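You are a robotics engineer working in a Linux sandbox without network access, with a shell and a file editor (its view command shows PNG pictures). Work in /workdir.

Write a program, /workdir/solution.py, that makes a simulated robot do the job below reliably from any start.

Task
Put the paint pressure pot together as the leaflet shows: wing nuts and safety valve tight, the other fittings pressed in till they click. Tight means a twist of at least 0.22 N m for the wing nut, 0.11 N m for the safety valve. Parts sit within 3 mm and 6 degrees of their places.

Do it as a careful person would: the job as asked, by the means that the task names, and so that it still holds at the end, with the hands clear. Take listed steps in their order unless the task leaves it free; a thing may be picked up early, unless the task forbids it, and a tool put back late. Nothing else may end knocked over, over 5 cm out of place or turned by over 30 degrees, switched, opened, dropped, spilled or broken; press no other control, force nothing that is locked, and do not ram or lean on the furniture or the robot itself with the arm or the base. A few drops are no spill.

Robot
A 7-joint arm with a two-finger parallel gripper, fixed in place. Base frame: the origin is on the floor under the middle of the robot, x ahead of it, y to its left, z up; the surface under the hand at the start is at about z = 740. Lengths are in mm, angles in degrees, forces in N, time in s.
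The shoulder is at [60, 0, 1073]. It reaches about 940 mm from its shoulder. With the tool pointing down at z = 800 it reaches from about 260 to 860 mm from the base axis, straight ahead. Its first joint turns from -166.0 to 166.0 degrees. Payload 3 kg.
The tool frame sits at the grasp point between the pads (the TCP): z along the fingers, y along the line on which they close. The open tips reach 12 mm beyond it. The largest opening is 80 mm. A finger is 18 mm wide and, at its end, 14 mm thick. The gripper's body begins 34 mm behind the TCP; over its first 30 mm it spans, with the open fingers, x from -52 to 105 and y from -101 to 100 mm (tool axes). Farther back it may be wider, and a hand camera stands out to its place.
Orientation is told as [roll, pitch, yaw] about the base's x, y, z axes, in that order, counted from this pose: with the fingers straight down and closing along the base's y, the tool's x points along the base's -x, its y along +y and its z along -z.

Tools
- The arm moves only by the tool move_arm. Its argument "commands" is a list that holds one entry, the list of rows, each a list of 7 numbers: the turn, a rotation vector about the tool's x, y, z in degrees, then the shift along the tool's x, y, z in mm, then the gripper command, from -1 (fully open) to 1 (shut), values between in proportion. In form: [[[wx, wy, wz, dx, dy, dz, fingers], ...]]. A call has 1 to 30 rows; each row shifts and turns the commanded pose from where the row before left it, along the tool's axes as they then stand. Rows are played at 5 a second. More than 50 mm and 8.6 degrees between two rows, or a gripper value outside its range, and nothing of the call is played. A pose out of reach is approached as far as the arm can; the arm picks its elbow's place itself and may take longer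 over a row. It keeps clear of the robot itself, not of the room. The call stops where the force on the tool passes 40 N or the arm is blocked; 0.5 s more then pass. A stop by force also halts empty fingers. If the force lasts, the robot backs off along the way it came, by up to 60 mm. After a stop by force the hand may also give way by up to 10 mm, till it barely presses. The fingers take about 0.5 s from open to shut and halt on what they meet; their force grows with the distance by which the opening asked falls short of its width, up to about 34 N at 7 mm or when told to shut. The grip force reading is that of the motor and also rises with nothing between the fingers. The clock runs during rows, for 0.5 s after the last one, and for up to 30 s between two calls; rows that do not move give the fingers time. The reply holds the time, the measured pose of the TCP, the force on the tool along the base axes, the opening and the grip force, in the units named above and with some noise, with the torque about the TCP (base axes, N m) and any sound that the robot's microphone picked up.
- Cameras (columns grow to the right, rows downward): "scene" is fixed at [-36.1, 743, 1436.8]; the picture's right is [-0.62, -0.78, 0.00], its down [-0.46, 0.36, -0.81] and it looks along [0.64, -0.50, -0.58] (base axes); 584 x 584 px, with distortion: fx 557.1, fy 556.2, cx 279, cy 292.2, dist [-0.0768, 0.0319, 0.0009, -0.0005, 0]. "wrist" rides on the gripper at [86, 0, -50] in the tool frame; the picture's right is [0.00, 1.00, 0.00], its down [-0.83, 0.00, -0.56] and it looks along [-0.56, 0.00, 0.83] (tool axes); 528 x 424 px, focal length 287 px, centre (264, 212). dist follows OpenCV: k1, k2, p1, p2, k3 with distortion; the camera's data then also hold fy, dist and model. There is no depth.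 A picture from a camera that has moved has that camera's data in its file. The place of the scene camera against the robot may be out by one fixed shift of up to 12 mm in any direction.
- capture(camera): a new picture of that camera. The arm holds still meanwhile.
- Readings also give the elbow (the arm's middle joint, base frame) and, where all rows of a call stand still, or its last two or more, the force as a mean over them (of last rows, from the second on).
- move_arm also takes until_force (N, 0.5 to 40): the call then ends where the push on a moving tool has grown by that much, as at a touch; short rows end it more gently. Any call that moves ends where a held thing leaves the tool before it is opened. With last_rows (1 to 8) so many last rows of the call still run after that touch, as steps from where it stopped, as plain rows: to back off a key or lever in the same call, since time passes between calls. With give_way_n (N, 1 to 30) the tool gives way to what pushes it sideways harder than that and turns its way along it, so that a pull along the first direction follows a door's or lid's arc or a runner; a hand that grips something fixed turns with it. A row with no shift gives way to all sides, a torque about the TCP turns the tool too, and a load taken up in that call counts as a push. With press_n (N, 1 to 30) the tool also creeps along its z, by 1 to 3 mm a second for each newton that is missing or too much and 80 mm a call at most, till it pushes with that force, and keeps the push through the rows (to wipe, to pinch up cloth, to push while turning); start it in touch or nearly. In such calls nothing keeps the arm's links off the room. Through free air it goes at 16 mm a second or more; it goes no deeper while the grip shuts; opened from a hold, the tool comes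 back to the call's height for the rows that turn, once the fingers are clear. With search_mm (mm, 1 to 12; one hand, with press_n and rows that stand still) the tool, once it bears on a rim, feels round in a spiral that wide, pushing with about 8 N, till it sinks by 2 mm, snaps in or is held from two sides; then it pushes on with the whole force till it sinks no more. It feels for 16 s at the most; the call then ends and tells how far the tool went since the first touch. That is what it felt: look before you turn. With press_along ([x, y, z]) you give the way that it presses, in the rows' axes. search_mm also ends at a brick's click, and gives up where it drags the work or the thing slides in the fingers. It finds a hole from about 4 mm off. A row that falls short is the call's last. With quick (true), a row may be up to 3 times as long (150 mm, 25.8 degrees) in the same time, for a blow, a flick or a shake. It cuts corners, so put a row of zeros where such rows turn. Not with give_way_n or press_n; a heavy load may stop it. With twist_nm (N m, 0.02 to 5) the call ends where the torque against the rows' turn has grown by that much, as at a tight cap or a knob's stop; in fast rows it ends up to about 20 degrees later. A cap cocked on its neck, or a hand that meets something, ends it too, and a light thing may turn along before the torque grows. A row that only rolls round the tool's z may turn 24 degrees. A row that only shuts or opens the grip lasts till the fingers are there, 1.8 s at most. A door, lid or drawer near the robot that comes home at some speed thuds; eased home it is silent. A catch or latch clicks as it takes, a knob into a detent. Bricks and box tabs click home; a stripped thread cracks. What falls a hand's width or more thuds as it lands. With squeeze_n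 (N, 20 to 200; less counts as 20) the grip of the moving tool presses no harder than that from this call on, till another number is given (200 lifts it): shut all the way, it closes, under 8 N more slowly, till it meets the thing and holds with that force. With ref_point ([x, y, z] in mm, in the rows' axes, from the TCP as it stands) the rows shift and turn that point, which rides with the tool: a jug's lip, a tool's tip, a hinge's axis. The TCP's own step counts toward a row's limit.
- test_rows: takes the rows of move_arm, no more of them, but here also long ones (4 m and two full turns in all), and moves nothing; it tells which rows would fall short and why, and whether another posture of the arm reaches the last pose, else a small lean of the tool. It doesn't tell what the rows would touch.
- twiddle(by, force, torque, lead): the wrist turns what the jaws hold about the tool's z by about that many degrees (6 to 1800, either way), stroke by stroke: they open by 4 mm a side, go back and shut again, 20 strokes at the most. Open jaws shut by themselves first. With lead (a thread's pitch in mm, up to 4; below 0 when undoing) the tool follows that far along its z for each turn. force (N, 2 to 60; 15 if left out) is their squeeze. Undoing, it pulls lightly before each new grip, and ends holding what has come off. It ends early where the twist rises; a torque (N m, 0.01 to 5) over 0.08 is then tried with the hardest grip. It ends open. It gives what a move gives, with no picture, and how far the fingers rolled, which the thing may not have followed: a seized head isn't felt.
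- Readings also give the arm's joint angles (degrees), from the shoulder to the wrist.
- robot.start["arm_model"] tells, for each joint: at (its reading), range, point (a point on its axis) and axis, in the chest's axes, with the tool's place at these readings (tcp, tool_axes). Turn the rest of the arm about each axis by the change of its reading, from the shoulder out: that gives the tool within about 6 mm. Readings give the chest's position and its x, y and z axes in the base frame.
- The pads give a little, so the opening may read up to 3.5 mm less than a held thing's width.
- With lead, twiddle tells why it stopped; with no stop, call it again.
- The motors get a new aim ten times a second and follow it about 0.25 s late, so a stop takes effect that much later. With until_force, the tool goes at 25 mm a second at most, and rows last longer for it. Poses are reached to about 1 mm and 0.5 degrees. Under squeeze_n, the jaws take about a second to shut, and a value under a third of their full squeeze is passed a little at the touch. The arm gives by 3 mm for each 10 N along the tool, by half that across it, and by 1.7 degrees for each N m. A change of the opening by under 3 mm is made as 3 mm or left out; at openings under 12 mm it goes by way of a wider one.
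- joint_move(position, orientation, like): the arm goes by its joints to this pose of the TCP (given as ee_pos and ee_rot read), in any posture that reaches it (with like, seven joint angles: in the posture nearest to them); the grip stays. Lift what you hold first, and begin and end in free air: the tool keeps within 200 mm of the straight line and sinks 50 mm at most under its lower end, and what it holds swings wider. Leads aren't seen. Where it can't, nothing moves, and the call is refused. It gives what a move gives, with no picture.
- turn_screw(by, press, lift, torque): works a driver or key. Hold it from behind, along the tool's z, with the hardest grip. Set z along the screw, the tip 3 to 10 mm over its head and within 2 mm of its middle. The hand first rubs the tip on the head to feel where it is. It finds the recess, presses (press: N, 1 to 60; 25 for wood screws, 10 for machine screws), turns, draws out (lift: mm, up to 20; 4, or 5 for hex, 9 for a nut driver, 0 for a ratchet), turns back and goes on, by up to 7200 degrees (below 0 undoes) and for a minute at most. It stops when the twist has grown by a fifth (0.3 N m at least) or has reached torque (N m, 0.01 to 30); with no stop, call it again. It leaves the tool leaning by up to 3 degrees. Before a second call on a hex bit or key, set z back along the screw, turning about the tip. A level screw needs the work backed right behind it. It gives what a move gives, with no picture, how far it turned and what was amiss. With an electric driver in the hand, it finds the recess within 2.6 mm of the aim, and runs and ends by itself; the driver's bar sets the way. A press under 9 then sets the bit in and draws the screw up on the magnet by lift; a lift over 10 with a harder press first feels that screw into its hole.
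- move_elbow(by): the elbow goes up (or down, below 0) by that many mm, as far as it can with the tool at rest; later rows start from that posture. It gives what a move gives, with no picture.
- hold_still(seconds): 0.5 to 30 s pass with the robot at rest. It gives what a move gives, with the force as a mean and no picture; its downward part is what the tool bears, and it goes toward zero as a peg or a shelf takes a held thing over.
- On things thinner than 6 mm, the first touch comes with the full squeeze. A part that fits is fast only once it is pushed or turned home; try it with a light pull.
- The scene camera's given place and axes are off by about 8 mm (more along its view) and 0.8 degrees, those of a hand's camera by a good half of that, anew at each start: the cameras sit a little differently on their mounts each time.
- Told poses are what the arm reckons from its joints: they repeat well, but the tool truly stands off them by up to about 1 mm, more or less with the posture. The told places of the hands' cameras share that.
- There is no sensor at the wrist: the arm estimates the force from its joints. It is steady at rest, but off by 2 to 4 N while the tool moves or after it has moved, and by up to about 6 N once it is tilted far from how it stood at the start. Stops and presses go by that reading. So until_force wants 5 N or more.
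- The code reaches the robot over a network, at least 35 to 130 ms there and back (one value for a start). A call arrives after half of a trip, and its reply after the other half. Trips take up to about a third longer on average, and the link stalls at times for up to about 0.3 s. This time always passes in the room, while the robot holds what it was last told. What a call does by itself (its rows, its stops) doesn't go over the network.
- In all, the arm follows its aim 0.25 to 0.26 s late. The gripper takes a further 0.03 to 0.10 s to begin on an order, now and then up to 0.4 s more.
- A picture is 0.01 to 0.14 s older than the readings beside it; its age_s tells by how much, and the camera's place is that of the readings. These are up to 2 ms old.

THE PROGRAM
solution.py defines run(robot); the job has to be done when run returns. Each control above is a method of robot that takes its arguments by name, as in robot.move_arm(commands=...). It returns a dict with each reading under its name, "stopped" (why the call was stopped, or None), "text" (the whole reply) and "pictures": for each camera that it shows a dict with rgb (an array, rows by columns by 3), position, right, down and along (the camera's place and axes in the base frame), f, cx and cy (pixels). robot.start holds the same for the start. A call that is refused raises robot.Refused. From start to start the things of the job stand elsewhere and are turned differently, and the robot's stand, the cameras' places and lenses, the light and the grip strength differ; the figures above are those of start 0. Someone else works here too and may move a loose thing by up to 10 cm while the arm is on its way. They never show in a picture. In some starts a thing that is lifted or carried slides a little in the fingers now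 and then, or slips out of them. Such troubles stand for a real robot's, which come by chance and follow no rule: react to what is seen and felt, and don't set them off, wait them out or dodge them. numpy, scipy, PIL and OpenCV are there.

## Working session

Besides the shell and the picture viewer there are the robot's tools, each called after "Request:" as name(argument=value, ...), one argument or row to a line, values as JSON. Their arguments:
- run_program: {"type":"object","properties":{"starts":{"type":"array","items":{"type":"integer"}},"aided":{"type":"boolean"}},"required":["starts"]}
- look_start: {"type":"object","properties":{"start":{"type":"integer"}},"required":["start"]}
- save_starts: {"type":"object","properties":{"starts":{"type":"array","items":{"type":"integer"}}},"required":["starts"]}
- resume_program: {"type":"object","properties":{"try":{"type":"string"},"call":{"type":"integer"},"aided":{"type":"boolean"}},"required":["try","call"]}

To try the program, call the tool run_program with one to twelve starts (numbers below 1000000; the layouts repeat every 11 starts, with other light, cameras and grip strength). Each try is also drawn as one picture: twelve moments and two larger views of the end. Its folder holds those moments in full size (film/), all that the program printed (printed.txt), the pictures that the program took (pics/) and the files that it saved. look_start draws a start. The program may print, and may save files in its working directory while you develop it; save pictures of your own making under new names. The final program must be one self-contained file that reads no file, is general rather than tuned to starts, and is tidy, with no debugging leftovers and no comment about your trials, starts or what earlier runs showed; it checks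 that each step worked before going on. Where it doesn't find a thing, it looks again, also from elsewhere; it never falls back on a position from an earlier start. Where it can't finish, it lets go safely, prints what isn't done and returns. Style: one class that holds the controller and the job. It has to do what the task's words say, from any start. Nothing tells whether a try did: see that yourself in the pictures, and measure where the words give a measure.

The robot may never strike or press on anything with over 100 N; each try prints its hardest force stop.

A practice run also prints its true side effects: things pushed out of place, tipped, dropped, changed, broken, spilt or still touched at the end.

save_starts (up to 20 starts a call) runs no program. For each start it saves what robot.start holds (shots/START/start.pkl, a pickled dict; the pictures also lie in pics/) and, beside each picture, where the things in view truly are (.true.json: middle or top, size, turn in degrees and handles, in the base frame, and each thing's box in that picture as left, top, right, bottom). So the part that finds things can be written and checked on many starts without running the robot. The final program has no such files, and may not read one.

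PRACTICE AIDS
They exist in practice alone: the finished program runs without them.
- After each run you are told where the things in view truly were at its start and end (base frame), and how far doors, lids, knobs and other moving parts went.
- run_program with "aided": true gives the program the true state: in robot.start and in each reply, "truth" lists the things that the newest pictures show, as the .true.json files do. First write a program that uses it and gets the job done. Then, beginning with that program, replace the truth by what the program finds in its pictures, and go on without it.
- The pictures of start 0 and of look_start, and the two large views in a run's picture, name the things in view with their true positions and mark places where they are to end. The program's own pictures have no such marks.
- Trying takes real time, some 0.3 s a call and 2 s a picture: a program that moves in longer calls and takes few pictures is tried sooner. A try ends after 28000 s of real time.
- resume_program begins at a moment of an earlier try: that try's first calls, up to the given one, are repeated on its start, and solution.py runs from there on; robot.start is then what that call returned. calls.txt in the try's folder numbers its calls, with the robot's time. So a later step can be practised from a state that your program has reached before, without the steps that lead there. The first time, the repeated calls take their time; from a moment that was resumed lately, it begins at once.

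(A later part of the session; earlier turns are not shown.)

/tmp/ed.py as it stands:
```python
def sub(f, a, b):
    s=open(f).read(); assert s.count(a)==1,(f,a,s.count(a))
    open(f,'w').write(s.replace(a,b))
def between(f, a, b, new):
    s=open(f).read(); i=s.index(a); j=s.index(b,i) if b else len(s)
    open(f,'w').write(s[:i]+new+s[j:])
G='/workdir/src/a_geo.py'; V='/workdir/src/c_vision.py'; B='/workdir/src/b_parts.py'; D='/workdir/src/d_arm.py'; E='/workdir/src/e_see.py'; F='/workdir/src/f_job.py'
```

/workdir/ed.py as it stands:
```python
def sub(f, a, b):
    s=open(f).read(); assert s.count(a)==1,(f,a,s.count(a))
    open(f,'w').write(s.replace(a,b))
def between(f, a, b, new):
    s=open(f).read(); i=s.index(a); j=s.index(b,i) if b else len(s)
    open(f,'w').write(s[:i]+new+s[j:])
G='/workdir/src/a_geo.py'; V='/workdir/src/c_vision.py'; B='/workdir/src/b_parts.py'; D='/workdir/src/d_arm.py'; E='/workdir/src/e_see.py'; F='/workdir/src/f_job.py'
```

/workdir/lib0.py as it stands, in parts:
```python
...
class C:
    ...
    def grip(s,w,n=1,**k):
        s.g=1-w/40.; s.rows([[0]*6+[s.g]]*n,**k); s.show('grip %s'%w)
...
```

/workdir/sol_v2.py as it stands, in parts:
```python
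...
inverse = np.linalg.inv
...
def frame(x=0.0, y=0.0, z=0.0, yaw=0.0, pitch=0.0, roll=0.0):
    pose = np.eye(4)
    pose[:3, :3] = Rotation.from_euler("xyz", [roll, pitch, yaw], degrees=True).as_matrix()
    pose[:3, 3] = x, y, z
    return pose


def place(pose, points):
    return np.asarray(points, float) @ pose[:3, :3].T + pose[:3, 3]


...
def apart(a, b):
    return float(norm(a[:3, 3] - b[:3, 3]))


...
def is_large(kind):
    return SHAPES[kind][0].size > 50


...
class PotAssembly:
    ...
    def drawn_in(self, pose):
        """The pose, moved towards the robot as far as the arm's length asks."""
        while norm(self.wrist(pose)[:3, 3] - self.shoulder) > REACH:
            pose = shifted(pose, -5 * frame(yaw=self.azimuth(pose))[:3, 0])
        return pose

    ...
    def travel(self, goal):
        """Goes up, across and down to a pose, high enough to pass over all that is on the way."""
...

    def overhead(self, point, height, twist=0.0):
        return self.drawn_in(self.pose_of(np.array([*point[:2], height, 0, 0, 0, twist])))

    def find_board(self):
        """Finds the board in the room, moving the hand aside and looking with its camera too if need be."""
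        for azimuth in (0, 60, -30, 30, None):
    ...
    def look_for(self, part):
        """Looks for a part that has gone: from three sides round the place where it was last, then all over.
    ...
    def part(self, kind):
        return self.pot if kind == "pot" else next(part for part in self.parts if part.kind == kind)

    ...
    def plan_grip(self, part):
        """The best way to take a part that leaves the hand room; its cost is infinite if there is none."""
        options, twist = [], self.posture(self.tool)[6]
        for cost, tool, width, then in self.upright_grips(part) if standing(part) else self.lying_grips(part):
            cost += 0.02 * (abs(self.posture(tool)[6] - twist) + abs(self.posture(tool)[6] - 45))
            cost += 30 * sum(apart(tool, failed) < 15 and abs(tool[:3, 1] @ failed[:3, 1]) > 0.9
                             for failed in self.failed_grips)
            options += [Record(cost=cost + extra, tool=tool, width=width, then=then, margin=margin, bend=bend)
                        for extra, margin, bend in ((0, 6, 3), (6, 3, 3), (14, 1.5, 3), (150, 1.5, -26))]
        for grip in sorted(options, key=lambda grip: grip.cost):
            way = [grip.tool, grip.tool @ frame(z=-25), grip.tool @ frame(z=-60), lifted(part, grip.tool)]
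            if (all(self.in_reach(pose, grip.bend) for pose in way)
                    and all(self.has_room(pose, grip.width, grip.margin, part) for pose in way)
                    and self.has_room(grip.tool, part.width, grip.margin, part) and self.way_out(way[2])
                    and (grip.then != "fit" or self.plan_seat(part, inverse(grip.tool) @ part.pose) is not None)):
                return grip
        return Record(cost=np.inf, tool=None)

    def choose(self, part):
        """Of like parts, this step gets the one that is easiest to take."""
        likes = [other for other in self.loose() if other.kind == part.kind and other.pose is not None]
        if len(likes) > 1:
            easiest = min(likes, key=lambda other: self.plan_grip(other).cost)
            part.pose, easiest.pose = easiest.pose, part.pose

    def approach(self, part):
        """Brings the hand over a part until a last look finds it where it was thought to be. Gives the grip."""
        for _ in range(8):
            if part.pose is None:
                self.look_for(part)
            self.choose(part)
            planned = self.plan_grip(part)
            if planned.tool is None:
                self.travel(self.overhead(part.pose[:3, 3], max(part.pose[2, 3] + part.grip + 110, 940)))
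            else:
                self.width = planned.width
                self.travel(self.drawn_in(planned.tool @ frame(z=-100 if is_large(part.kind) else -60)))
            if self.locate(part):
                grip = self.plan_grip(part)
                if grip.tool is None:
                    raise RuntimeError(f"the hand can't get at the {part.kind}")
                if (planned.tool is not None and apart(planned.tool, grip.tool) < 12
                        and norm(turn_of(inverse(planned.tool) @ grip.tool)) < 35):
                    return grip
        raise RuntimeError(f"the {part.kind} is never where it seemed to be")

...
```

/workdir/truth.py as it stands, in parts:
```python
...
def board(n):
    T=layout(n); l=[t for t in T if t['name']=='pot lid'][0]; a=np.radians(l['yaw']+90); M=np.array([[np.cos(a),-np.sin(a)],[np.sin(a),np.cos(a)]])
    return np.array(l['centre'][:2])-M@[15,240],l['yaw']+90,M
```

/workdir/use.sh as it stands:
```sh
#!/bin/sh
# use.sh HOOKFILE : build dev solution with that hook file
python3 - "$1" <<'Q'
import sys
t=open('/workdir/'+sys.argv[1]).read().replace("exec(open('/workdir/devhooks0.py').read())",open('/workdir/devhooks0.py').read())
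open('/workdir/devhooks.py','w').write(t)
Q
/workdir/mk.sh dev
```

```bash
cd /workdir
python3 - <<'P'
exec(open('/workdir/ed.py').read())
sub(E,'''    def overhead(self, point, height, twist=0.0):
        return''','''    def overhead(self, point, height, twist=0.0):
        """The pose with the fingers down over a point, or as near as the arm's length and the side wall allow."""
        if self.board is not None:
            point = point + self.board[:3, 1] * max(0, -420 - place(inverse(self.board), point)[1])
        return''')
sub(F,'''    def approach(self, part):
        """Brings the hand over a part until a last look finds it where it was thought to be. Gives the grip."""
        for _ in range(8):
            if part.pose is None:
                self.look_for(part)
            self.choose(part)
            planned = self.plan_grip(part)
''','''    def hover(self, part, grip):
        self.width = grip.width
        self.travel(self.drawn_in(grip.tool @ frame(z=-100 if is_large(part.kind) else -60)))

    def approach(self, part):
        """Brings the hand over a part until a last look finds it where it was thought to be. Gives the grip."""
        for looks in range(8):
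            if part.pose is None:
                self.look_for(part)
            self.choose(part)
            planned, thought = self.plan_grip(part), part.pose
''')
sub(F,'''                self.width = planned.width
                self.travel(self.drawn_in(planned.tool @ frame(z=-100 if is_large(part.kind) else -60)))
''','''                self.hover(part, planned)
''')
sub(F,'''                    return grip
        raise RuntimeError(f"the {part.kind} is never''','''                    return grip
                if looks > 1 and apart(thought, part.pose) < 2:
                    self.hover(part, grip)
                    return grip
        raise RuntimeError(f"the {part.kind} is never''')
P
./use.sh devhooks0.py; cat devhooks0.py | head -60; cat sum.sh; diff <(cat src_c10/[a-f]_*.py) <(cat src/[a-f]_*.py)
```

```text
import builtins
LOG = open('log.txt', 'w')
def say(s, *a, loud=False):
    line = ' '.join(str(x) for x in ('[%d]' % s.robot.n, *a))
    print(line, file=LOG, flush=True); print('#', line, file=s.robot.log, flush=True)
    if loud: print(line, flush=True)
Dev.say = say
def trace(name, after):
    base = getattr(PotAssembly, name)
    def f(s, *a, **k):
        try: r = base(s, *a, **k)
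        except RuntimeError as e:
            if not getattr(e, 'told', 0): s.say('TROUBLE in', name, e); e.told = 1
            raise
        s.say(name, *after(s, r, *a)); return r
    setattr(Dev, name, f)
def rel(s, part, T): return (inverse(s.seat_of(part)) @ T)
trace('calibrate', lambda s, r: (desc(s.pot.pose), s.err('pot', s.pot.pose), 'camera', s.camera[:3, 3]))
trace('survey', lambda s, r, *a: ['%s %s;' % (p.kind, None if p.pose is None else (place(inverse(s.board), p.pose[:3, 3]).round().tolist(), round(tilt(p.pose)))) for p in s.parts if not p.placed])
trace('refit', lambda s, r, p, *a: (p.kind, '%.2f' % r[0], desc(r[1])))
trace('hunt', lambda s, r, p, *a: (p.kind, np.round([x[0] for x in r[:6]], 2).tolist()))
trace('locate', lambda s, r, p: (p.kind, r, desc(p.pose), s.err(p.kind, p.pose)))
trace('plan_grip', lambda s, r, p: (p.kind, '%.0f' % r.cost, r.tool is not None and (s.posture(r.tool), round(r.width), r.then, r.margin)))
trace('look_for', lambda s, r, p: (p.kind, desc(p.pose), s.err(p.kind, p.pose)))
trace('pick', lambda s, r, p, g: (p.kind, 'op', s.opening, 'hold', s.hold[:3, 3], s.hold[:3, 2].round(2).tolist()))
trace('look_at_hold', lambda s, r, v: ('%.2f' % r, s.hold[:3, 3], swing(-UP, s.hold[:3, 2]), s.err(s.held.kind, v.tool @ s.hold)))
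trace('look_at_pot', lambda s, r, v: (desc(s.pot.pose), s.err('pot', s.pot.pose)))
trace('stand_up', lambda s, r, p: (desc(p.pose),))
trace('put_down', lambda s, r: ())
trace('bring', lambda s, r, p: (desc(rel(s, p, s.tool @ s.hold)),))
trace('lower', lambda s, r, p: (desc(rel(s, p, s.tool @ s.hold)), s.reply['ft_force']))
trace('press_home', lambda s, r, p: (desc(rel(s, p, s.tool @ s.hold)), s.reply['ft_force']))
trace('tighten', lambda s, r, p, *a: (p.kind, desc(p.pose), 'tight %s turned %.0f' % (r, p.turned)))
trace('feel_twist', lambda s, r, *a: ('%.2f' % r,))
trace('sight', lambda s, r, p: (p.kind, desc(r), s.err(p.kind, None if r is None else s.seat_of(p) @ r)))
trace('inspect', lambda s, r, p, *a: (p.kind,))
trace('feel_for_seat', lambda s, r, p, *a: (p.kind, s.off_seat(p)))
trace('set_aside', lambda s, r: ())
_assemble = PotAssembly.assemble
def assemble(s, p):
    if p.done: return
    _assemble(s, p); s.save(p.kind)
Dev.assemble = assemble
def dev_run(s):
    if s.board is not None: s.calibrate = lambda: None; s.survey_ = True
    s.run()
Dev.dev_run = dev_run
def persist(s, step, *a):
    if s.__dict__.pop('calibrate', None): return
    if s.__dict__.pop('survey_', None): return
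    PotAssembly.persist(s, step, *a)
    if step.__name__ == 'f' and not a and s.surveys == 1 and not any(p.placed for p in s.parts): s.save('survey')
Dev.persist = persist
#!/bin/sh
for r in "$@"; do echo "== $r $(grep STATE $r/log.txt | tail -1)"; grep 'TROUBLE\|put_down\|set_aside\|locate.*False\|survey .*None\|sight.*None' $r/log.txt | grep -v STATE | sed -e 's/ (true.*//' -e 's/  */ /g' | cut -c1-${W:-130} | head -${N:-12}
grep 'feel_twist\|tighten' $r/log.txt | awk '/feel/{printf "%s ",$3} /tighten/{printf "(%s) ",$NF} END{print ""}'
grep '] sight' $r/log.txt | grep -v None | sed -e 's/ ERR.*//' -e 's/^[^ ]* sight //' -e 's/ y.*//' -e 's/  */ /g' -e 's/\[ /[/' | awk '$1!="nut"{printf "%s; ",$0} END{print ""}'; done
896a897,899
>         """The pose with the fingers down over a point, or as near as the arm's length and the side wall allow."""
>         if self.board is not None:
>             point = point + self.board[:3, 1] * max(0, -420 - place(inverse(self.board), point)[1])
1165a1169,1172
>     def hover(self, part, grip):
>         self.width = grip.width
>         self.travel(self.drawn_in(grip.tool @ frame(z=-100 if is_large(part.kind) else -60)))
> 
1168c1175
<         for _ in range(8):
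---
>         for looks in range(8):
1172c1179
<             planned = self.plan_grip(part)
---
>             planned, thought = self.plan_grip(part), part.pose
1176,1177c1183
<                 self.width = planned.width
<                 self.travel(self.drawn_in(planned.tool @ frame(z=-100 if is_large(part.kind) else -60)))
---
>                 self.hover(part, planned)
1183a1190,1192
>                     return grip
>                 if looks > 1 and apart(thought, part.pose) < 2:
>                     self.hover(part, grip)
```

Request:
run_program(
  starts=[143,144,145,146,147,148,149,150,151,152,153],
  aided=true,
)

```text
start 143: the program ran to its end; ended at 1177 s after 620 calls; force stops 0; side effects: none; picture: runs/049_start143/film.png
truly, at the start (base frame, mm): pot liner middle [776.0, -227.0, 813.0], turned 46.0 degrees; lid gasket middle [746.0, -55.0, 766.0], turned -90.0 degrees; pot lid middle [721.0, 385.0, 782.0], turned -90.0 degrees; wing nut middle [496.0, 533.0, 760.0], turned -108.0 degrees; wing nut middle [507.0, 453.0, 760.0], turned -92.0 degrees; wing nut middle [572.0, 449.0, 760.0], turned 73.0 degrees; wing nut middle [482.0, 608.0, 748.0], turned 17.0 degrees; pickup tube middle [556.0, -25.0, 837.0], turned -90.0 degrees; air regulator middle [556.0, -90.0, 789.0], turned -90.0 degrees; regulator knob middle [635.0, -45.0, 763.0], turned 84.0 degrees; pressure gauge middle [493.0, -212.0, 773.0], turned -177.0 degrees; safety valve middle [556.0, -225.0, 785.0], turned -90.0 degrees; pressure pot middle [706.0, 145.0, 831.0], turned -90.0 degrees
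truly, at the end (base frame, mm): pot lid middle [707.0, 145.0, 905.0], turned -92.0 degrees; wing nut middle [646.0, 88.0, 904.0], turned 24.0 degrees; wing nut middle [763.0, 84.0, 904.0], turned 19.0 degrees; wing nut middle [650.0, 206.0, 904.0], turned 20.0 degrees; wing nut middle [767.0, 202.0, 904.0], turned 16.0 degrees; pickup tube middle [708.0, 191.0, 857.0], turned -70.0 degrees; air regulator middle [707.0, 145.0, 940.0], turned -93.0 degrees; regulator knob middle [707.0, 145.0, 971.0], turned 126.0 degrees; pressure gauge middle [705.0, 95.0, 918.0], turned -139.0 degrees; safety valve middle [657.0, 147.0, 919.0], turned -43.0 degrees; pressure pot middle [707.0, 145.0, 831.0], turned -92.0 degrees; paint pot board middle [671.0, 145.0, 776.0], turned -90.0 degrees
Trouble: the nut slipped out of the fingers
Trouble: the tube doesn't go in
The pot is put together.

start 144: the program ran to its end; ended at 1133 s after 612 calls; force stops 0; side effects: none; picture: runs/049_start144/film.png
truly, at the start (base frame, mm): pot liner middle [704.0, -323.0, 813.0], turned -51.0 degrees; lid gasket middle [746.0, -105.0, 766.0], turned -90.0 degrees; pot lid middle [721.0, 335.0, 782.0], turned -90.0 degrees; wing nut middle [637.0, 459.0, 760.0], turned 15.0 degrees; wing nut middle [587.0, 400.0, 760.0], turned 95.0 degrees; wing nut middle [576.0, 355.0, 760.0], turned 10.0 degrees; wing nut middle [545.0, 167.0, 760.0], turned -14.0 degrees; pickup tube middle [556.0, -75.0, 837.0], turned -90.0 degrees; air regulator middle [556.0, -140.0, 789.0], turned -90.0 degrees; regulator knob middle [477.0, 59.0, 758.0], turned -180.0 degrees; pressure gauge middle [497.0, -148.0, 773.0], turned 61.0 degrees; safety valve middle [556.0, -275.0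, 785.0], turned -90.0 degrees
truly, at the end (base frame, mm): pot lid middle [706.0, 94.0, 905.0], turned -90.0 degrees; wing nut middle [648.0, 154.0, 904.0], turned -173.0 degrees; wing nut middle [764.0, 36.0, 904.0], turned 35.0 degrees; wing nut middle [647.0, 37.0, 904.0], turned 19.0 degrees; wing nut middle [765.0, 153.0, 904.0], turned 27.0 degrees; pickup tube middle [707.0, 140.0, 856.0], turned -30.0 degrees; air regulator middle [706.0, 94.0, 940.0], turned -100.0 degrees; regulator knob middle [706.0, 94.0, 971.0], turned -158.0 degrees; pressure gauge middle [706.0, 44.0, 918.0], turned 80.0 degrees; safety valve middle [656.0, 94.0, 919.0], turned -40.0 degrees; pressure pot middle [706.0, 95.0, 831.0], turned -90.0 degrees; paint pot board middle [671.0, 95.0, 776.0], turned -90.0 degrees
The pot is put together.

start 145: the program ran to its end; ended at 1190 s after 591 calls; force stops 0; side effects: none; picture: runs/049_start145/film.png
truly, at the start (base frame, mm): pot liner middle [778.0, -345.0, 813.0], turned -49.0 degrees; lid gasket middle [796.0, -155.0, 766.0], turned -90.0 degrees; pot lid middle [771.0, 285.0, 782.0], turned -90.0 degrees; wing nut middle [547.0, 423.0, 760.0], turned -126.0 degrees; wing nut middle [558.0, 339.0, 760.0], turned 68.0 degrees; wing nut middle [633.0, 383.0, 760.0], turned 101.0 degrees; wing nut middle [536.0, 503.0, 750.0], turned 115.0 degrees; pickup tube middle [606.0, -125.0, 837.0], turned -90.0 degrees; air regulator middle [606.0, -190.0, 789.0], turned -90.0 degrees; regulator knob middle [543.0, 151.0, 763.0], turned 174.0 degrees; pressure gauge middle [573.0, -64.0, 773.0], turned -153.0 degrees; safety valve middle [606.0, -325.0, 785.0], turned -90.0 degrees; pressure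 pot middle [756.0, 45.0, 831.0], turned -90.0 degrees; paint pot board middle [721.0, 45.0, 776.0], turned -90.0 degrees
truly, at the end (base frame, mm): pot lid middle [756.0, 44.0, 905.0], turned -91.0 degrees; wing nut middle [814.0, -16.0, 904.0], turned 11.0 degrees; wing nut middle [697.0, -13.0, 904.0], turned -162.0 degrees; wing nut middle [699.0, 104.0, 904.0], turned -5.0 degrees; wing nut middle [816.0, 102.0, 904.0], turned -170.0 degrees; pickup tube middle [757.0, 90.0, 856.0], turned -81.0 degrees; air regulator middle [756.0, 44.0, 940.0], turned -101.0 degrees; regulator knob middle [756.0, 44.0, 971.0], turned 163.0 degrees; pressure gauge middle [755.0, -6.0, 918.0], turned 175.0 degrees; safety valve middle [706.0, 45.0, 919.0], turned -41.0 degrees; pressure pot middle [757.0, 44.0, 831.0], turned -91.0 degrees; paint pot board middle [721.0, 45.0, 776.0], turned -90.0 degrees
The pot is put together.

start 146: the program ran to its end; ended at 1115 s after 564 calls; force stops 0; side effects: none; picture: runs/049_start146/film.png
truly, at the start (base frame, mm): pot liner middle [783.0, -254.0, 813.0], turned 149.0 degrees; lid gasket middle [746.0, -55.0, 766.0], turned -90.0 degrees; pot lid middle [721.0, 385.0, 782.0], turned -90.0 degrees; wing nut middle [538.0, 501.0, 760.0], turned -105.0 degrees; wing nut middle [595.0, 537.0, 760.0], turned 95.0 degrees; wing nut middle [575.0, 414.0, 760.0], turned 118.0 degrees; wing nut middle [500.0, 251.0, 760.0], turned 16.0 degrees; pickup tube middle [556.0, -25.0, 837.0], turned -90.0 degrees; air regulator middle [556.0, -90.0, 789.0], turned -90.0 degrees; regulator knob middle [565.0, 357.0, 763.0], turned -62.0 degrees; pressure gauge middle [483.0, -171.0, 761.0], turned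 -109.0 degrees; safety valve middle [556.0, -225.0, 785.0], turned -90.0 degrees
truly, at the end (base frame, mm): pot lid middle [708.0, 144.0, 905.0], turned -91.0 degrees; wing nut middle [766.0, 203.0, 904.0], turned -165.0 degrees; wing nut middle [765.0, 86.0, 904.0], turned -156.0 degrees; wing nut middle [647.0, 87.0, 904.0], turned -158.0 degrees; wing nut middle [649.0, 204.0, 904.0], turned -162.0 degrees; pickup tube middle [708.0, 190.0, 856.0], turned -31.0 degrees; air regulator middle [708.0, 144.0, 940.0], turned -91.0 degrees; regulator knob middle [708.0, 144.0, 971.0], turned -82.0 degrees; pressure gauge middle [707.0, 94.0, 918.0], turned -69.0 degrees; safety valve middle [658.0, 145.0, 919.0], turned -41.0 degrees; pressure pot middle [707.0, 145.0, 831.0], turned -91.0 degrees; paint pot board middle [671.0, 145.0, 776.0], turned -90.0 degrees; leaflet middle [1032.0, 339.0, 873.0], turned -91.0 degrees
Trouble: the nut slipped out of the fingers
The pot is put together.

start 147: the program ran to its end; ended at 1110 s after 579 calls; force stops 1, the hardest at 40 N; side effects: none; picture: runs/049_start147/film.png
truly, at the start (base frame, mm): pot liner middle [849.0, -303.0, 813.0], turned 78.0 degrees; lid gasket middle [796.0, -55.0, 766.0], turned -90.0 degrees; pot lid middle [771.0, 385.0, 782.0], turned -90.0 degrees; wing nut middle [646.0, 534.0, 760.0], turned -61.0 degrees; wing nut middle [555.0, 485.0, 760.0], turned -165.0 degrees; wing nut middle [628.0, 438.0, 760.0], turned 35.0 degrees; wing nut middle [568.0, 75.0, 760.0], turned -84.0 degrees; pickup tube middle [606.0, -25.0, 837.0], turned -90.0 degrees; air regulator middle [606.0, -90.0, 789.0], turned -90.0 degrees; regulator knob middle [546.0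, 345.0, 763.0], turned 51.0 degrees; pressure gauge middle [696.0, -264.0, 773.0], turned 148.0 degrees; safety valve middle [606.0, -225.0, 785.0], turned -90.0 degrees
truly, at the end (base frame, mm): pot lid middle [757.0, 144.0, 905.0], turned -91.0 degrees; wing nut middle [814.0, 85.0, 904.0], turned 24.0 degrees; wing nut middle [816.0, 202.0, 904.0], turned 25.0 degrees; wing nut middle [699.0, 204.0, 904.0], turned 3.0 degrees; wing nut middle [697.0, 87.0, 904.0], turned 11.0 degrees; pickup tube middle [757.0, 190.0, 856.0], turned -41.0 degrees; air regulator middle [757.0, 144.0, 940.0], turned -91.0 degrees; regulator knob middle [757.0, 144.0, 971.0], turned 20.0 degrees; pressure gauge middle [756.0, 94.0, 918.0], turned 167.0 degrees; safety valve middle [707.0, 145.0, 919.0], turned -41.0 degrees; pressure pot middle [756.0, 145.0, 831.0], turned -91.0 degrees; paint pot board middle [721.0, 145.0, 776.0], turned -90.0 degrees
Trouble: the nut slipped out of the fingers
The pot is put together.

start 148: the program ran to its end; ended at 1203 s after 580 calls; force stops 0; side effects: none; picture: runs/049_start148/film.png
truly, at the start (base frame, mm): pot liner middle [796.0, 401.0, 813.0], turned -52.0 degrees; lid gasket middle [602.0, 453.0, 766.0], turned -45.0 degrees; pot lid middle [273.0, 747.0, 782.0], turned -45.0 degrees; wing nut middle [100.0, 796.0, 760.0], turned -106.0 degrees; wing nut middle [69.0, 714.0, 760.0], turned 62.0 degrees; wing nut middle [113.0, 622.0, 760.0], turned -43.0 degrees; wing nut middle [272.0, 445.0, 760.0], turned -6.0 degrees; pickup tube middle [446.0, 340.0, 837.0], turned -45.0 degrees; air regulator middle [492.0, 294.0, 789.0], turned -45.0 degrees; regulator knob middle [467.0,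 238.0, 763.0], turned 122.0 degrees; pressure gauge middle [692.0, 176.0, 761.0], turned -128.0 degrees; safety valve middle [588.0, 199.0, 785.0], turned -45.0 degrees; pressure pot middle [432.0, 566.0, 831.0], turned -45.0 degrees; paint pot board middle [407.0, 542.0, 776.0], turned -45.0 degrees
truly, at the end (base frame, mm): pot lid middle [434.0, 567.0, 905.0], turned -45.0 degrees; wing nut middle [434.0, 649.0, 904.0], turned 71.0 degrees; wing nut middle [350.0, 567.0, 904.0], turned 51.0 degrees; wing nut middle [432.0, 483.0, 904.0], turned -119.0 degrees; wing nut middle [516.0, 566.0, 904.0], turned 68.0 degrees; pickup tube middle [401.0, 600.0, 856.0], turned 4.0 degrees; air regulator middle [434.0, 567.0, 940.0], turned -45.0 degrees; regulator knob middle [434.0, 567.0, 971.0], turned 168.0 degrees; pressure gauge middle [469.0, 531.0, 918.0], turned -93.0 degrees; safety valve middle [398.0, 532.0, 919.0], turned 4.0 degrees; pressure pot middle [433.0, 566.0, 831.0], turned -45.0 degrees; paint pot board middle [408.0, 542.0, 776.0], turned -45.0 degrees; leaflet middle [562.0, 906.0, 873.0], turned -45.0 degrees
Trouble: the nut slipped out of the fingers
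The pot is put together.

start 149: the program ran to its end; ended at 1164 s after 661 calls; force stops 0; side effects: none; picture: runs/049_start149/film.png
truly, at the start (base frame, mm): pot liner middle [782.0, -279.0, 813.0], turned -11.0 degrees; lid gasket middle [746.0, -105.0, 766.0], turned -90.0 degrees; pot lid middle [721.0, 335.0, 782.0], turned -90.0 degrees; wing nut middle [600.0, 478.0, 760.0], turned 160.0 degrees; wing nut middle [529.0, 516.0, 760.0], turned -10.0 degrees; wing nut middle [536.0, 345.0, 763.0], turned 0.0 degrees; wing nut middle [492.0, 249.0, 760.0], turned 179.0 degrees; pickup tube middle [556.0, -75.0, 837.0], turned -90.0 degrees; air regulator middle [556.0, -140.0, 789.0], turned -90.0 degrees; regulator knob middle [503.0, 175.0, 763.0], turned -88.0 degrees; pressure gauge middle [538.0, 16.0, 773.0], turned 90.0 degrees; safety valve middle [556.0, -275.0, 785.0], turned -90.0 degrees
truly, at the end (base frame, mm): pot lid middle [706.0, 95.0, 905.0], turned -92.0 degrees; wing nut middle [646.0, 37.0, 904.0], turned -163.0 degrees; wing nut middle [763.0, 34.0, 904.0], turned -163.0 degrees; wing nut middle [649.0, 155.0, 904.0], turned 23.0 degrees; wing nut middle [767.0, 152.0, 904.0], turned 14.0 degrees; pickup tube middle [708.0, 141.0, 856.0], turned -52.0 degrees; air regulator middle [706.0, 95.0, 940.0], turned -92.0 degrees; regulator knob middle [706.0, 95.0, 971.0], turned -108.0 degrees; pressure gauge middle [705.0, 45.0, 918.0], turned 98.0 degrees; safety valve middle [657.0, 96.0, 919.0], turned -43.0 degrees; pressure pot middle [706.0, 95.0, 831.0], turned -92.0 degrees; paint pot board middle [671.0, 95.0, 776.0], turned -90.0 degrees; leaflet middle [1006.0, 316.0, 873.0], turned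 -95.0 degrees
The pot is put together.

start 150: the program ran to its end; ended at 1347 s after 672 calls; force stops 1, the hardest at 40 N; side effects: none; picture: runs/049_start150/film.png
truly, at the start (base frame, mm): pot liner middle [760.0, -343.0, 813.0], turned 28.0 degrees; lid gasket middle [696.0, -105.0, 766.0], turned -90.0 degrees; pot lid middle [671.0, 335.0, 782.0], turned -90.0 degrees; wing nut middle [464.0, 465.0, 760.0], turned -76.0 degrees; wing nut middle [578.0, 503.0, 760.0], turned -94.0 degrees; wing nut middle [539.0, 480.0, 760.0], turned 99.0 degrees; wing nut middle [432.0, 54.0, 749.0], turned 103.0 degrees; pickup tube middle [506.0, -75.0, 837.0], turned -90.0 degrees; air regulator middle [506.0, -140.0, 789.0], turned -90.0 degrees; regulator knob middle [522.0, 243.0, 763.0], turned -98.0 degrees; pressure gauge middle [572.0, -79.0, 773.0], turned -167.0 degrees; safety valve middle [506.0, -275.0, 785.0], turned -90.0 degrees; pressure pot middle [656.0, 95.0, 831.0], turned -90.0 degrees; paint pot board middle [621.0, 95.0, 776.0], turned -90.0 degrees
truly, at the end (base frame, mm): pot lid middle [657.0, 94.0, 905.0], turned -91.0 degrees; wing nut middle [597.0, 37.0, 904.0], turned 22.0 degrees; wing nut middle [599.0, 154.0, 904.0], turned -166.0 degrees; wing nut middle [714.0, 35.0, 904.0], turned 28.0 degrees; wing nut middle [716.0, 152.0, 904.0], turned -165.0 degrees; pickup tube middle [658.0, 140.0, 856.0], turned -81.0 degrees; air regulator middle [657.0, 94.0, 940.0], turned -91.0 degrees; regulator knob middle [657.0, 94.0, 971.0], turned -138.0 degrees; pressure gauge middle [656.0, 44.0, 918.0], turned -149.0 degrees; safety valve middle [607.0, 95.0, 919.0], turned -41.0 degrees; pressure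 pot middle [656.0, 95.0, 831.0], turned -91.0 degrees; paint pot board middle [621.0, 95.0, 776.0], turned -90.0 degrees
Trouble: the nut slipped out of the fingers
Trouble: the nut slipped out of the fingers
Trouble: the nut slipped out of the fingers
The pot is put together.

start 151: the program ran to its end; ended at 1117 s after 440 calls; force stops 0; side effects: none; picture: runs/049_start151/film.png
truly, at the start (base frame, mm): pot liner middle [728.0, 199.0, 810.0], turned 2.0 degrees; lid gasket middle [531.0, 383.0, 766.0], turned -45.0 degrees; pot lid middle [202.0, 676.0, 782.0], turned -45.0 degrees; wing nut middle [90.0, 778.0, 760.0], turned 18.0 degrees; wing nut middle [-20.0, 613.0, 760.0], turned -31.0 degrees; wing nut middle [1.0, 710.0, 760.0], turned -39.0 degrees; wing nut middle [319.0, 324.0, 760.0], turned 171.0 degrees; pickup tube middle [375.0, 269.0, 837.0], turned -45.0 degrees; air regulator middle [421.0, 223.0, 789.0], turned -45.0 degrees; regulator knob middle [94.0, 479.0, 763.0], turned 165.0 degrees; pressure gauge middle [330.0, 208.0, 761.0], turned -38.0 degrees; safety valve middle [517.0, 128.0, 785.0], turned -45.0 degrees
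truly, at the end (base frame, mm): pot lid middle [362.0, 495.0, 905.0], turned -46.0 degrees; wing nut middle [278.0, 497.0, 904.0], turned -111.0 degrees; wing nut middle [360.0, 413.0, 904.0], turned -108.0 degrees; wing nut middle [444.0, 495.0, 904.0], turned -109.0 degrees; wing nut middle [334.0, 306.0, 763.0], turned -22.0 degrees; pickup tube middle [375.0, 269.0, 837.0], turned -45.0 degrees; air regulator middle [421.0, 223.0, 789.0], turned -45.0 degrees; regulator knob middle [94.0, 479.0, 763.0], turned 165.0 degrees; pressure gauge middle [330.0, 208.0, 761.0], turned -38.0 degrees; safety valve middle [517.0, 128.0, 785.0], turned -45.0 degrees; pressure pot middle [361.0, 496.0, 831.0], turned -46.0 degrees; paint pot board middle [337.0, 471.0, 776.0], turned -45.0 degrees
Trouble: the gasket slipped out of the fingers
Trouble: the nut slipped out of the fingers
Trouble: the nut slipped out of the fingers
Trouble: the nut slipped out of the fingers
Trouble: the hand can't get at the nut
Trouble: the hand can't get at the nut
Trouble: the hand can't get at the nut
Trouble: the hand can't get at the nut
Trouble: the hand can't get at the nut
Trouble: the hand can't get at the nut
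Not done: nut, valve, tube, gauge, regulator, knob.

start 152: the program ran to its end; ended at 1157 s after 672 calls; force stops 0; side effects: none; picture: runs/049_start152/film.png
truly, at the start (base frame, mm): pot liner middle [686.0, -330.0, 809.0], turned -133.0 degrees; lid gasket middle [696.0, -55.0, 766.0], turned -90.0 degrees; pot lid middle [671.0, 385.0, 782.0], turned -90.0 degrees; wing nut middle [532.0, 418.0, 760.0], turned -100.0 degrees; wing nut middle [545.0, 540.0, 760.0], turned -171.0 degrees; wing nut middle [471.0, 552.0, 760.0], turned -3.0 degrees; wing nut middle [455.0, 293.0, 760.0], turned 86.0 degrees; air regulator middle [506.0, -90.0, 789.0], turned -90.0 degrees; regulator knob middle [533.0, 277.0, 763.0], turned -84.0 degrees; pressure gauge middle [428.0, -38.0, 761.0], turned -65.0 degrees; safety valve middle [506.0, -225.0, 785.0], turned -90.0 degrees; pressure pot middle [656.0, 145.0, 831.0], turned -90.0 degrees; paint pot board middle [621.0, 145.0, 776.0], turned -90.0 degrees
truly, at the end (base frame, mm): pot lid middle [657.0, 145.0, 905.0], turned -93.0 degrees; wing nut middle [713.0, 84.0, 904.0], turned 39.0 degrees; wing nut middle [717.0, 201.0, 904.0], turned 29.0 degrees; wing nut middle [595.0, 88.0, 904.0], turned -164.0 degrees; wing nut middle [600.0, 205.0, 904.0], turned -175.0 degrees; pickup tube middle [659.0, 191.0, 856.0], turned -71.0 degrees; air regulator middle [657.0, 145.0, 940.0], turned -93.0 degrees; regulator knob middle [657.0, 145.0, 971.0], turned -2.0 degrees; pressure gauge middle [654.0, 95.0, 918.0], turned -28.0 degrees; safety valve middle [607.0, 147.0, 919.0], turned -43.0 degrees; pressure pot middle [656.0, 145.0, 831.0], turned -92.0 degrees; paint pot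 board middle [621.0, 145.0, 776.0], turned -90.0 degrees
The pot is put together.

start 153: the program ran to its end; ended at 1179 s after 572 calls; force stops 0; side effects: none; picture: runs/049_start153/film.png
truly, at the start (base frame, mm): pot liner middle [816.0, -305.0, 813.0], turned -109.0 degrees; lid gasket middle [846.0, -105.0, 766.0], turned -90.0 degrees; pot lid middle [821.0, 335.0, 782.0], turned -90.0 degrees; wing nut middle [664.0, 398.0, 760.0], turned 174.0 degrees; wing nut middle [704.0, 458.0, 760.0], turned -3.0 degrees; wing nut middle [634.0, 507.0, 760.0], turned 128.0 degrees; wing nut middle [652.0, 207.0, 760.0], turned 170.0 degrees; pickup tube middle [656.0, -75.0, 837.0], turned -90.0 degrees; air regulator middle [656.0, -140.0, 789.0], turned -90.0 degrees; regulator knob middle [631.0, 61.0, 763.0], turned -24.0 degrees; pressure gauge middle [654.0, -331.0, 773.0], turned -60.0 degrees; safety valve middle [656.0, -275.0, 785.0], turned -90.0 degrees
truly, at the end (base frame, mm): pot lid middle [806.0, 96.0, 905.0], turned -92.0 degrees; wing nut middle [867.0, 153.0, 904.0], turned -11.0 degrees; wing nut middle [750.0, 156.0, 904.0], turned 14.0 degrees; wing nut middle [863.0, 36.0, 904.0], turned -12.0 degrees; wing nut middle [746.0, 39.0, 904.0], turned 17.0 degrees; pickup tube middle [808.0, 142.0, 856.0], turned -52.0 degrees; air regulator middle [806.0, 96.0, 940.0], turned -102.0 degrees; regulator knob middle [806.0, 96.0, 971.0], turned -16.0 degrees; pressure gauge middle [804.0, 46.0, 918.0], turned -22.0 degrees; safety valve middle [756.0, 98.0, 919.0], turned 19.0 degrees; pressure pot middle [806.0, 96.0, 831.0], turned -92.0 degrees; paint pot board middle [771.0, 95.0, 776.0], turned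 -90.0 degrees; leaflet middle [1123.0, 255.0, 873.0], turned -93.0 degrees
The pot is put together.
```

```bash
cd /workdir; cat lg.sh; grep -v 'refit\|hunt\|feel_twist' runs/049_start151/log.txt | tail -n 75 | cut -c1-210; ls runs/049_start151 | head -5
```

```text
#!/bin/sh
# lg.sh RUN a b : compact log
grep -v "${X:-refit\|look_at_pot\|feel_\|inspect}" runs/$1/log.txt | awk -v a=${2:-0} -v b=${3:-99999} '{n=substr($1,2,length($1)-2)+0} n>=a && n<=b' | sed -e 's/array//' -e 's/  */ /g' -e 's/\[ /[/g' -e 's/ ,/,/g' | uniq | cut -c1-${W:-135}
[212] stand_up [114.  587.4 752. ] t0.0 y-110.3
[212] plan_grip nut 3 (array([114. , 587.4, 768. ,   0. ,  -0. ,   0. , -15. ]), 36, 'fit', 6)
[212] plan_grip nut 31 (array([-22.8, 607.7, 764.8,   0. ,  -0. ,   0. , -49.2]), 54, 'stand', 6)
[212] plan_grip nut 123 (array([305.9, 334.2, 764.8,   0. ,  -0. ,   0. ,  38.1]), 77, 'lay', 3)
[212] plan_grip nut 3 (array([114. , 587.4, 768. ,   0. ,  -0. ,   0. , -15. ]), 36, 'fit', 6)
[214] locate nut True [116.2 586.9 751.7] t0.8 y135.1 ERR [ 0.  -1.1 -0.2] (true t0 y-45.0)
[214] plan_grip nut 1 (array([116.2, 586.9, 767.7,   0. ,  -0. ,   0. ,  50.6]), 36, 'fit', 6)
[214] plan_grip nut 1 (array([116.2, 586.9, 767.7,   0. ,  -0. ,   0. ,  50.6]), 36, 'fit', 6)
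[214] plan_grip nut 30 (array([-22.8, 607.7, 764.8,   0. ,  -0. ,   0. , -49.2]), 54, 'stand', 6)
[214] plan_grip nut 123 (array([305.9, 334.2, 764.8,   0. ,  -0. ,   0. ,  38.1]), 77, 'lay', 3)
[214] plan_grip nut 1 (array([116.2, 586.9, 767.7,   0. ,  -0. ,   0. ,  50.6]), 36, 'fit', 6)
[216] locate nut True [116.4 586.8 752. ] t0.7 y135.3 ERR [ 0.3 -1.2  0.1] (true t0 y-45.0)
[216] plan_grip nut 0 (array([116.4, 586.8, 768. ,  -0. ,  -0. ,   0. ,  50.8]), 36, 'fit', 6)
[222] pick nut op 16.1 hold [ 0.   0.8 15.9] [-0.01, 0.0, -1.0]
[223] look_at_hold 0.64 [-0.   0.  15.4] [-0.1  0.2  0. ] ERR [ 0.8 -0.5  0.5] (true t0 y-45.0)
[225] look_at_hold 0.65 [-0.1  0.  15.4] [-0.2 -0.1  0. ] ERR [ 0.  -0.7  0.1] (true t1 y-85.0)
[225] look_at_pot [360.5 496.4 752. ] t0.0 y44.4 ERR [-0.5  0.4 -0.5] (true t0 y-45.0)
[226] bring [ 0.1 -0.3 20. ] t0.2 y49.9
[227] lower [ 0.1 -0.7  8.4] t0.2 y49.9 [2.2, -4.8, 3.2]
[260] tighten nut [443.8 495.2 893. ] t0.0 y66.0 tight True turned 2188
[262] look_at_pot [360.8 496.2 752. ] t0.0 y44.0 ERR [-0.2  0.2 -0.5] (true t0 y-46.0)
[262] sight nut [ 0.2 -0.1 -0.2] t0.2 y26.7 ERR [ 0.  -0.3 -0.1] (true t0 y-109.0)
[262] inspect nut
[262] STATE nut t 629.3 cpu 195
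[262] plan_grip nut 29 (array([-22.8, 607.7, 764.8,   0. ,  -0. ,   0. , -49.2]), 54, 'stand', 6)
[262] plan_grip nut 123 (array([305.9, 334.2, 764.8,   0. ,  -0. ,   0. ,  38.1]), 77, 'lay', 3)
[262] plan_grip nut 29 (array([-22.8, 607.7, 764.8,   0. ,  -0. ,   0. , -49.2]), 54, 'stand', 6)
[264] locate nut True [-12.4 621.5 759.8] t89.5 y-30.8 ERR [-0.1 -0.  -0.1] (true t90 y-31.0)
[264] plan_grip nut 29 (array([-21.1, 606.9, 764.8,   0. ,  -0. ,   0. , -48.2]), 54, 'stand', 6)
[272] TROUBLE in pick the nut slipped out of the fingers
[284] look_for nut [-24.3 618.7 752. ] t1.0 y107.6 ERR [ 0.5 -0.2  0.1] (true t0 y-72.0)
[284] plan_grip nut 3 (array([-24.3, 618.7, 768. ,   0. ,  -0. ,   0. ,   9.8]), 36, 'fit', 6)
[284] plan_grip nut 125 (array([305.9, 334.2, 764.8,   0. ,  -0. ,   0. ,  38.1]), 77, 'lay', 3)
[284] plan_grip nut 3 (array([-24.3, 618.7, 768. ,   0. ,  -0. ,   0. ,   9.8]), 36, 'fit', 6)
[286] locate nut True [-24.5 618.3 752.5] t0.6 y107.7 ERR [ 0.4 -0.7  0.6] (true t0 y-72.0)
[286] plan_grip nut 1 (array([-24.5, 618.3, 768.5,  -0. ,   0. ,   0. ,   9.9]), 36, 'fit', 6)
[295] pick nut op 16.1 hold [ 0.4  0.9 16.6] [-0.01, 0.0, -1.0]
[296] look_at_hold 0.63 [ 0.5 -0.1 16.7] [-0.1  0.4  0. ] ERR [-0.5 -0.9  0.6] (true t0 y-72.0)
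[299] look_at_hold 0.59 [ 0.4 -0.1 16.7] [-0.3  0.4  0. ] ERR [ 0.1 -1.3  0.5] (true t0 y-76.0)
[299] look_at_pot [361.3 495.5 752. ] t0.0 y44.6 ERR [ 0.3 -0.5 -0.5] (true t0 y-46.0)
[300] bring [ 0.5 -0.1 20.4] t0.1 y59.3
[302] lower [-0.4 -0.   7.5] t0.2 y59.3 [0.2, -4.5, 2.2]
[334] tighten nut [360.5 412.3 893. ] t0.0 y66.1 tight True turned 2198
[338] look_at_pot [361.4 495.4 752. ] t0.0 y44.2 ERR [ 0.4 -0.6 -0.5] (true t0 y-46.0)
[338] sight nut [ 0.6 -0.2 -1. ] t0.2 y28.0 ERR [ 0.8 -0.4 -0.9] (true t0 y-108.0)
[338] inspect nut
[338] STATE nut t 819.1 cpu 234
[338] plan_grip nut 123 (array([305.9, 334.2, 764.8,   0. ,  -0. ,   0. ,  38.1]), 77, 'lay', 3)
[340] locate nut True [320.4 311.9 760.2] t90.0 y171.7 ERR [-0.  -0.1  0.2] (true t90 y171.0)
[340] plan_grip nut 116 (array([309.1, 333.8, 764.8,   0. ,  -0. ,   0. ,  38.4]), 79, 'lay', 3)
[348] TROUBLE in pick the nut slipped out of the fingers
[360] look_for nut [334.5 305.6 751.9] t0.6 y157.1 ERR [ 0.6 -0.5 -0. ] (true t0 y-22.0)
[360] plan_grip nut inf False
[364] locate nut True [334.2 306.1 751.2] t0.7 y158.4 ERR [ 0.2  0.  -0.7] (true t0 y-22.0)
[364] plan_grip nut inf False
[378] survey nut ([-153.0, -115.0, -0.0], 0); valve ([-150.0, -370.0, 9.0], 0); tube ([-150.0, -170.0, 0.0], 0); gauge ([-226.0, -180.0, -12.0], 1); regulator ([-150.0, -235.0, 6.0], 0); knob ([-201.0, 177.0, -
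[378] plan_grip nut inf False
[382] locate nut True [334.2 305.7 751.6] t0.2 y158.2 ERR [ 0.1 -0.3 -0.3] (true t0 y-22.0)
[382] plan_grip nut inf False
[383] plan_grip nut inf False
[387] locate nut True [334.4 305.8 751.4] t0.2 y158.0 ERR [ 0.4 -0.2 -0.5] (true t0 y-22.0)
[387] plan_grip nut inf False
[402] survey nut ([-153.0, -115.0, 0.0], 1); valve ([-150.0, -370.0, 9.0], 1); tube ([-150.0, -170.0, -0.0], 0); gauge ([-226.0, -181.0, -12.0], 0); regulator ([-149.0, -235.0, 6.0], 1); knob ([-201.0, 177.0, -
[402] plan_grip nut inf False
[406] locate nut True [334.1 306.2 752.5] t0.8 y158.2 ERR [0.2 0.1 0.6] (true t0 y-22.0)
[406] plan_grip nut inf False
[407] plan_grip nut inf False
[411] locate nut True [333.7 305.9 752.3] t1.1 y158.5 ERR [-0.1 -0.2  0.4] (true t0 y-22.0)
[411] plan_grip nut inf False
[420] survey nut None; valve ([-150.0, -370.0, 9.0], 0); tube None; gauge ([-224.0, 183.0, 3.0], 53); regulator ([-150.0, -236.0, 6.0], 1); knob None;
[435] survey nut ([-153.0, -115.0, 1.0], 1); valve ([-150.0, -370.0, 9.0], 0); tube ([-150.0, -170.0, -0.0], 0); gauge ([-226.0, -181.0, -12.0], 0); regulator ([-149.0, -235.0, 6.0], 1); knob ([-201.0, 177.0, -
[435] look_for nut [333.9 305.9 752.7] t0.9 y158.2 ERR [-0.  -0.2  0.8] (true t0 y-22.0)
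[435] plan_grip nut inf False
[439] locate nut True [334.1 305.8 752.4] t0.9 y158.4 ERR [ 0.3 -0.3  0.5] (true t0 y-22.0)
[439] plan_grip nut inf False
calls.txt
film
film.png
log.txt
moves.txt
```

```bash
cd /workdir && for r in runs/049_*; do echo == $r; grep -B3 -A2 'TROUBLE.*nut slipped' $r/log.txt | grep -v 'refit\|hunt' | cut -c1-170; done
```

```text
== runs/049_start143
[192] locate nut True [519.5 454.8 760.1] t89.9 y-92.7 ERR [ 1.4 -0.6  0.2] (true t90 y-92.0)
[192] plan_grip nut 25 (array([502.5, 455.7, 764.8,   0. ,  -0. ,   0. , -48.6]), 54, 'stand', 6)
[201] TROUBLE in pick the nut slipped out of the fingers
[215] look_for nut [653.6 465.7 752.6] t1.1 y93.4 ERR [ 1.5 -0.4  0.7] (true t0 y93.0)
== runs/049_start144
== runs/049_start145
== runs/049_start146
[350] locate nut True [592.6 411.7 760.7] t91.3 y20.8 ERR [-0.4  0.4  0.5] (true t90 y21.0)
[350] plan_grip nut 31 (array([597.6, 398.6, 764.8,   0. ,  -0. ,   0. ,  64.6]), 53, 'stand', 6)
[359] TROUBLE in pick the nut slipped out of the fingers
[372] look_for nut [583.3 421.8 752.5] t0.5 y112.7 ERR [-0.7 -0.3  0.6] (true t0 y113.0)
== runs/049_start147
[277] locate nut True [578.3  78.9 760.3] t89.5 y-83.5 ERR [ 0.2 -0.3  0.4] (true t90 y-84.0)
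[277] plan_grip nut 55 (array([557.4,  76.6, 767.8,   0. ,  -0. ,   0. , -12.4]), 55, 'stand', 1.5)
[283] TROUBLE in pick the nut slipped out of the fingers
[295] look_for nut [584.4 105.4 751.3] t0.6 y43.6 ERR [-0.5 -0.6 -0.6] (true t0 y44.0)
== runs/049_start148
[344] locate nut True [111.3 796.4 759.6] t88.9 y-105.2 ERR [-0.4  0.4 -0.2] (true t90 y-106.0)
[344] plan_grip nut 81 (array([ 95. , 801. , 766.6,   5.2,  10.8,  -0. ,  67. ]), 53, 'lay', 6)
[355] pick nut op 39.3 hold [17.6 -2.2  3.1] [-0.97, 0.17, 0.19]
[356] TROUBLE in put_down the nut slipped out of the fingers
[366] look_for nut [126.7 737.8 761.4] t89.6 y-157.7 ERR [0.5 1.1 1.5] (true t90 y-158.0)
== runs/049_start149
== runs/049_start150
[105] locate nut True [589.1 504.4 760.5] t90.2 y-94.2 ERR [-0.9  0.2  0.5] (true t90 y-94.0)
[105] plan_grip nut 28 (array([575.2, 505.4, 764.8,   0. ,  -0. ,   0. , -48.6]), 54, 'stand', 6)
[116] pick nut op 39.2 hold [-14.   -0.4   3.7] [1.0, -0.0, 0.0]
[122] TROUBLE in stand_up the nut slipped out of the fingers
[136] look_for nut [534.  340.5 752.1] t0.3 y153.8 ERR [-0.   0.4  0.2] (true t0 y154.0)
--
[320] locate nut True [535.7 357.9 760.8] t90.8 y73.0 ERR [0.3 0.6 0.6] (true t90 y-108.0)
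[320] plan_grip nut 25 (array([552. , 352.8, 764.8,   0. ,  -0. ,   0. , 127.1]), 53, 'stand', 6)
[331] pick nut op 39.2 hold [-16.5   0.3   3.6] [1.0, -0.0, 0.01]
[338] TROUBLE in stand_up the nut slipped out of the fingers
[352] look_for nut [552.4 347.6 752. ] t1.0 y82.2 ERR [-0.6  0.4  0.1] (true t0 y82.0)
--
[406] locate nut True [420.2  50.9 748. ] t85.1 y103.3 ERR [-0.1 -0.2 -0.1] (true t84 y103.0)
[406] plan_grip nut 94 (array([416.4,  49.9, 754.6,  -1.1,  12. ,   0. , 177.2]), 51, 'lay', 6)
[414] TROUBLE in pick the nut slipped out of the fingers
[429] look_for nut [425.8  50.5 749.4] t81.4 y114.7 ERR [-0.6 -0.2  1. ] (true t79 y114.0)
== runs/049_start151
[116] locate nut True [ 88.8 788.9 760.3] t89.8 y18.5 ERR [ 0.3 -0.6  0.4] (true t90 y18.0)
[116] plan_grip nut 23 (array([ 94.2, 772.8, 764.8,   0. ,  -0. ,   0. ,  21.1]), 54, 'stand', 6)
[126] pick nut op 39.5 hold [-16.7   0.2   3.7] [1.0, 0.0, -0.01]
[128] TROUBLE in stand_up the nut slipped out of the fingers
[142] look_for nut [114.8 581.1 752. ] t0.4 y134.1 ERR [-0.2  0.   0.1] (true t0 y-46.0)
--
[264] locate nut True [-12.4 621.5 759.8] t89.5 y-30.8 ERR [-0.1 -0.  -0.1] (true t90 y-31.0)
[264] plan_grip nut 29 (array([-21.1, 606.9, 764.8,   0. ,  -0. ,   0. , -48.2]), 54, 'stand', 6)
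[272] TROUBLE in pick the nut slipped out of the fingers
[284] look_for nut [-24.3 618.7 752. ] t1.0 y107.6 ERR [ 0.5 -0.2  0.1] (true t0 y-72.0)
--
[340] locate nut True [320.4 311.9 760.2] t90.0 y171.7 ERR [-0.  -0.1  0.2] (true t90 y171.0)
[340] plan_grip nut 116 (array([309.1, 333.8, 764.8,   0. ,  -0. ,   0. ,  38.4]), 79, 'lay', 3)
[348] TROUBLE in pick the nut slipped out of the fingers
[360] look_for nut [334.5 305.6 751.9] t0.6 y157.1 ERR [ 0.6 -0.5 -0. ] (true t0 y-22.0)
== runs/049_start152
== runs/049_start153
```

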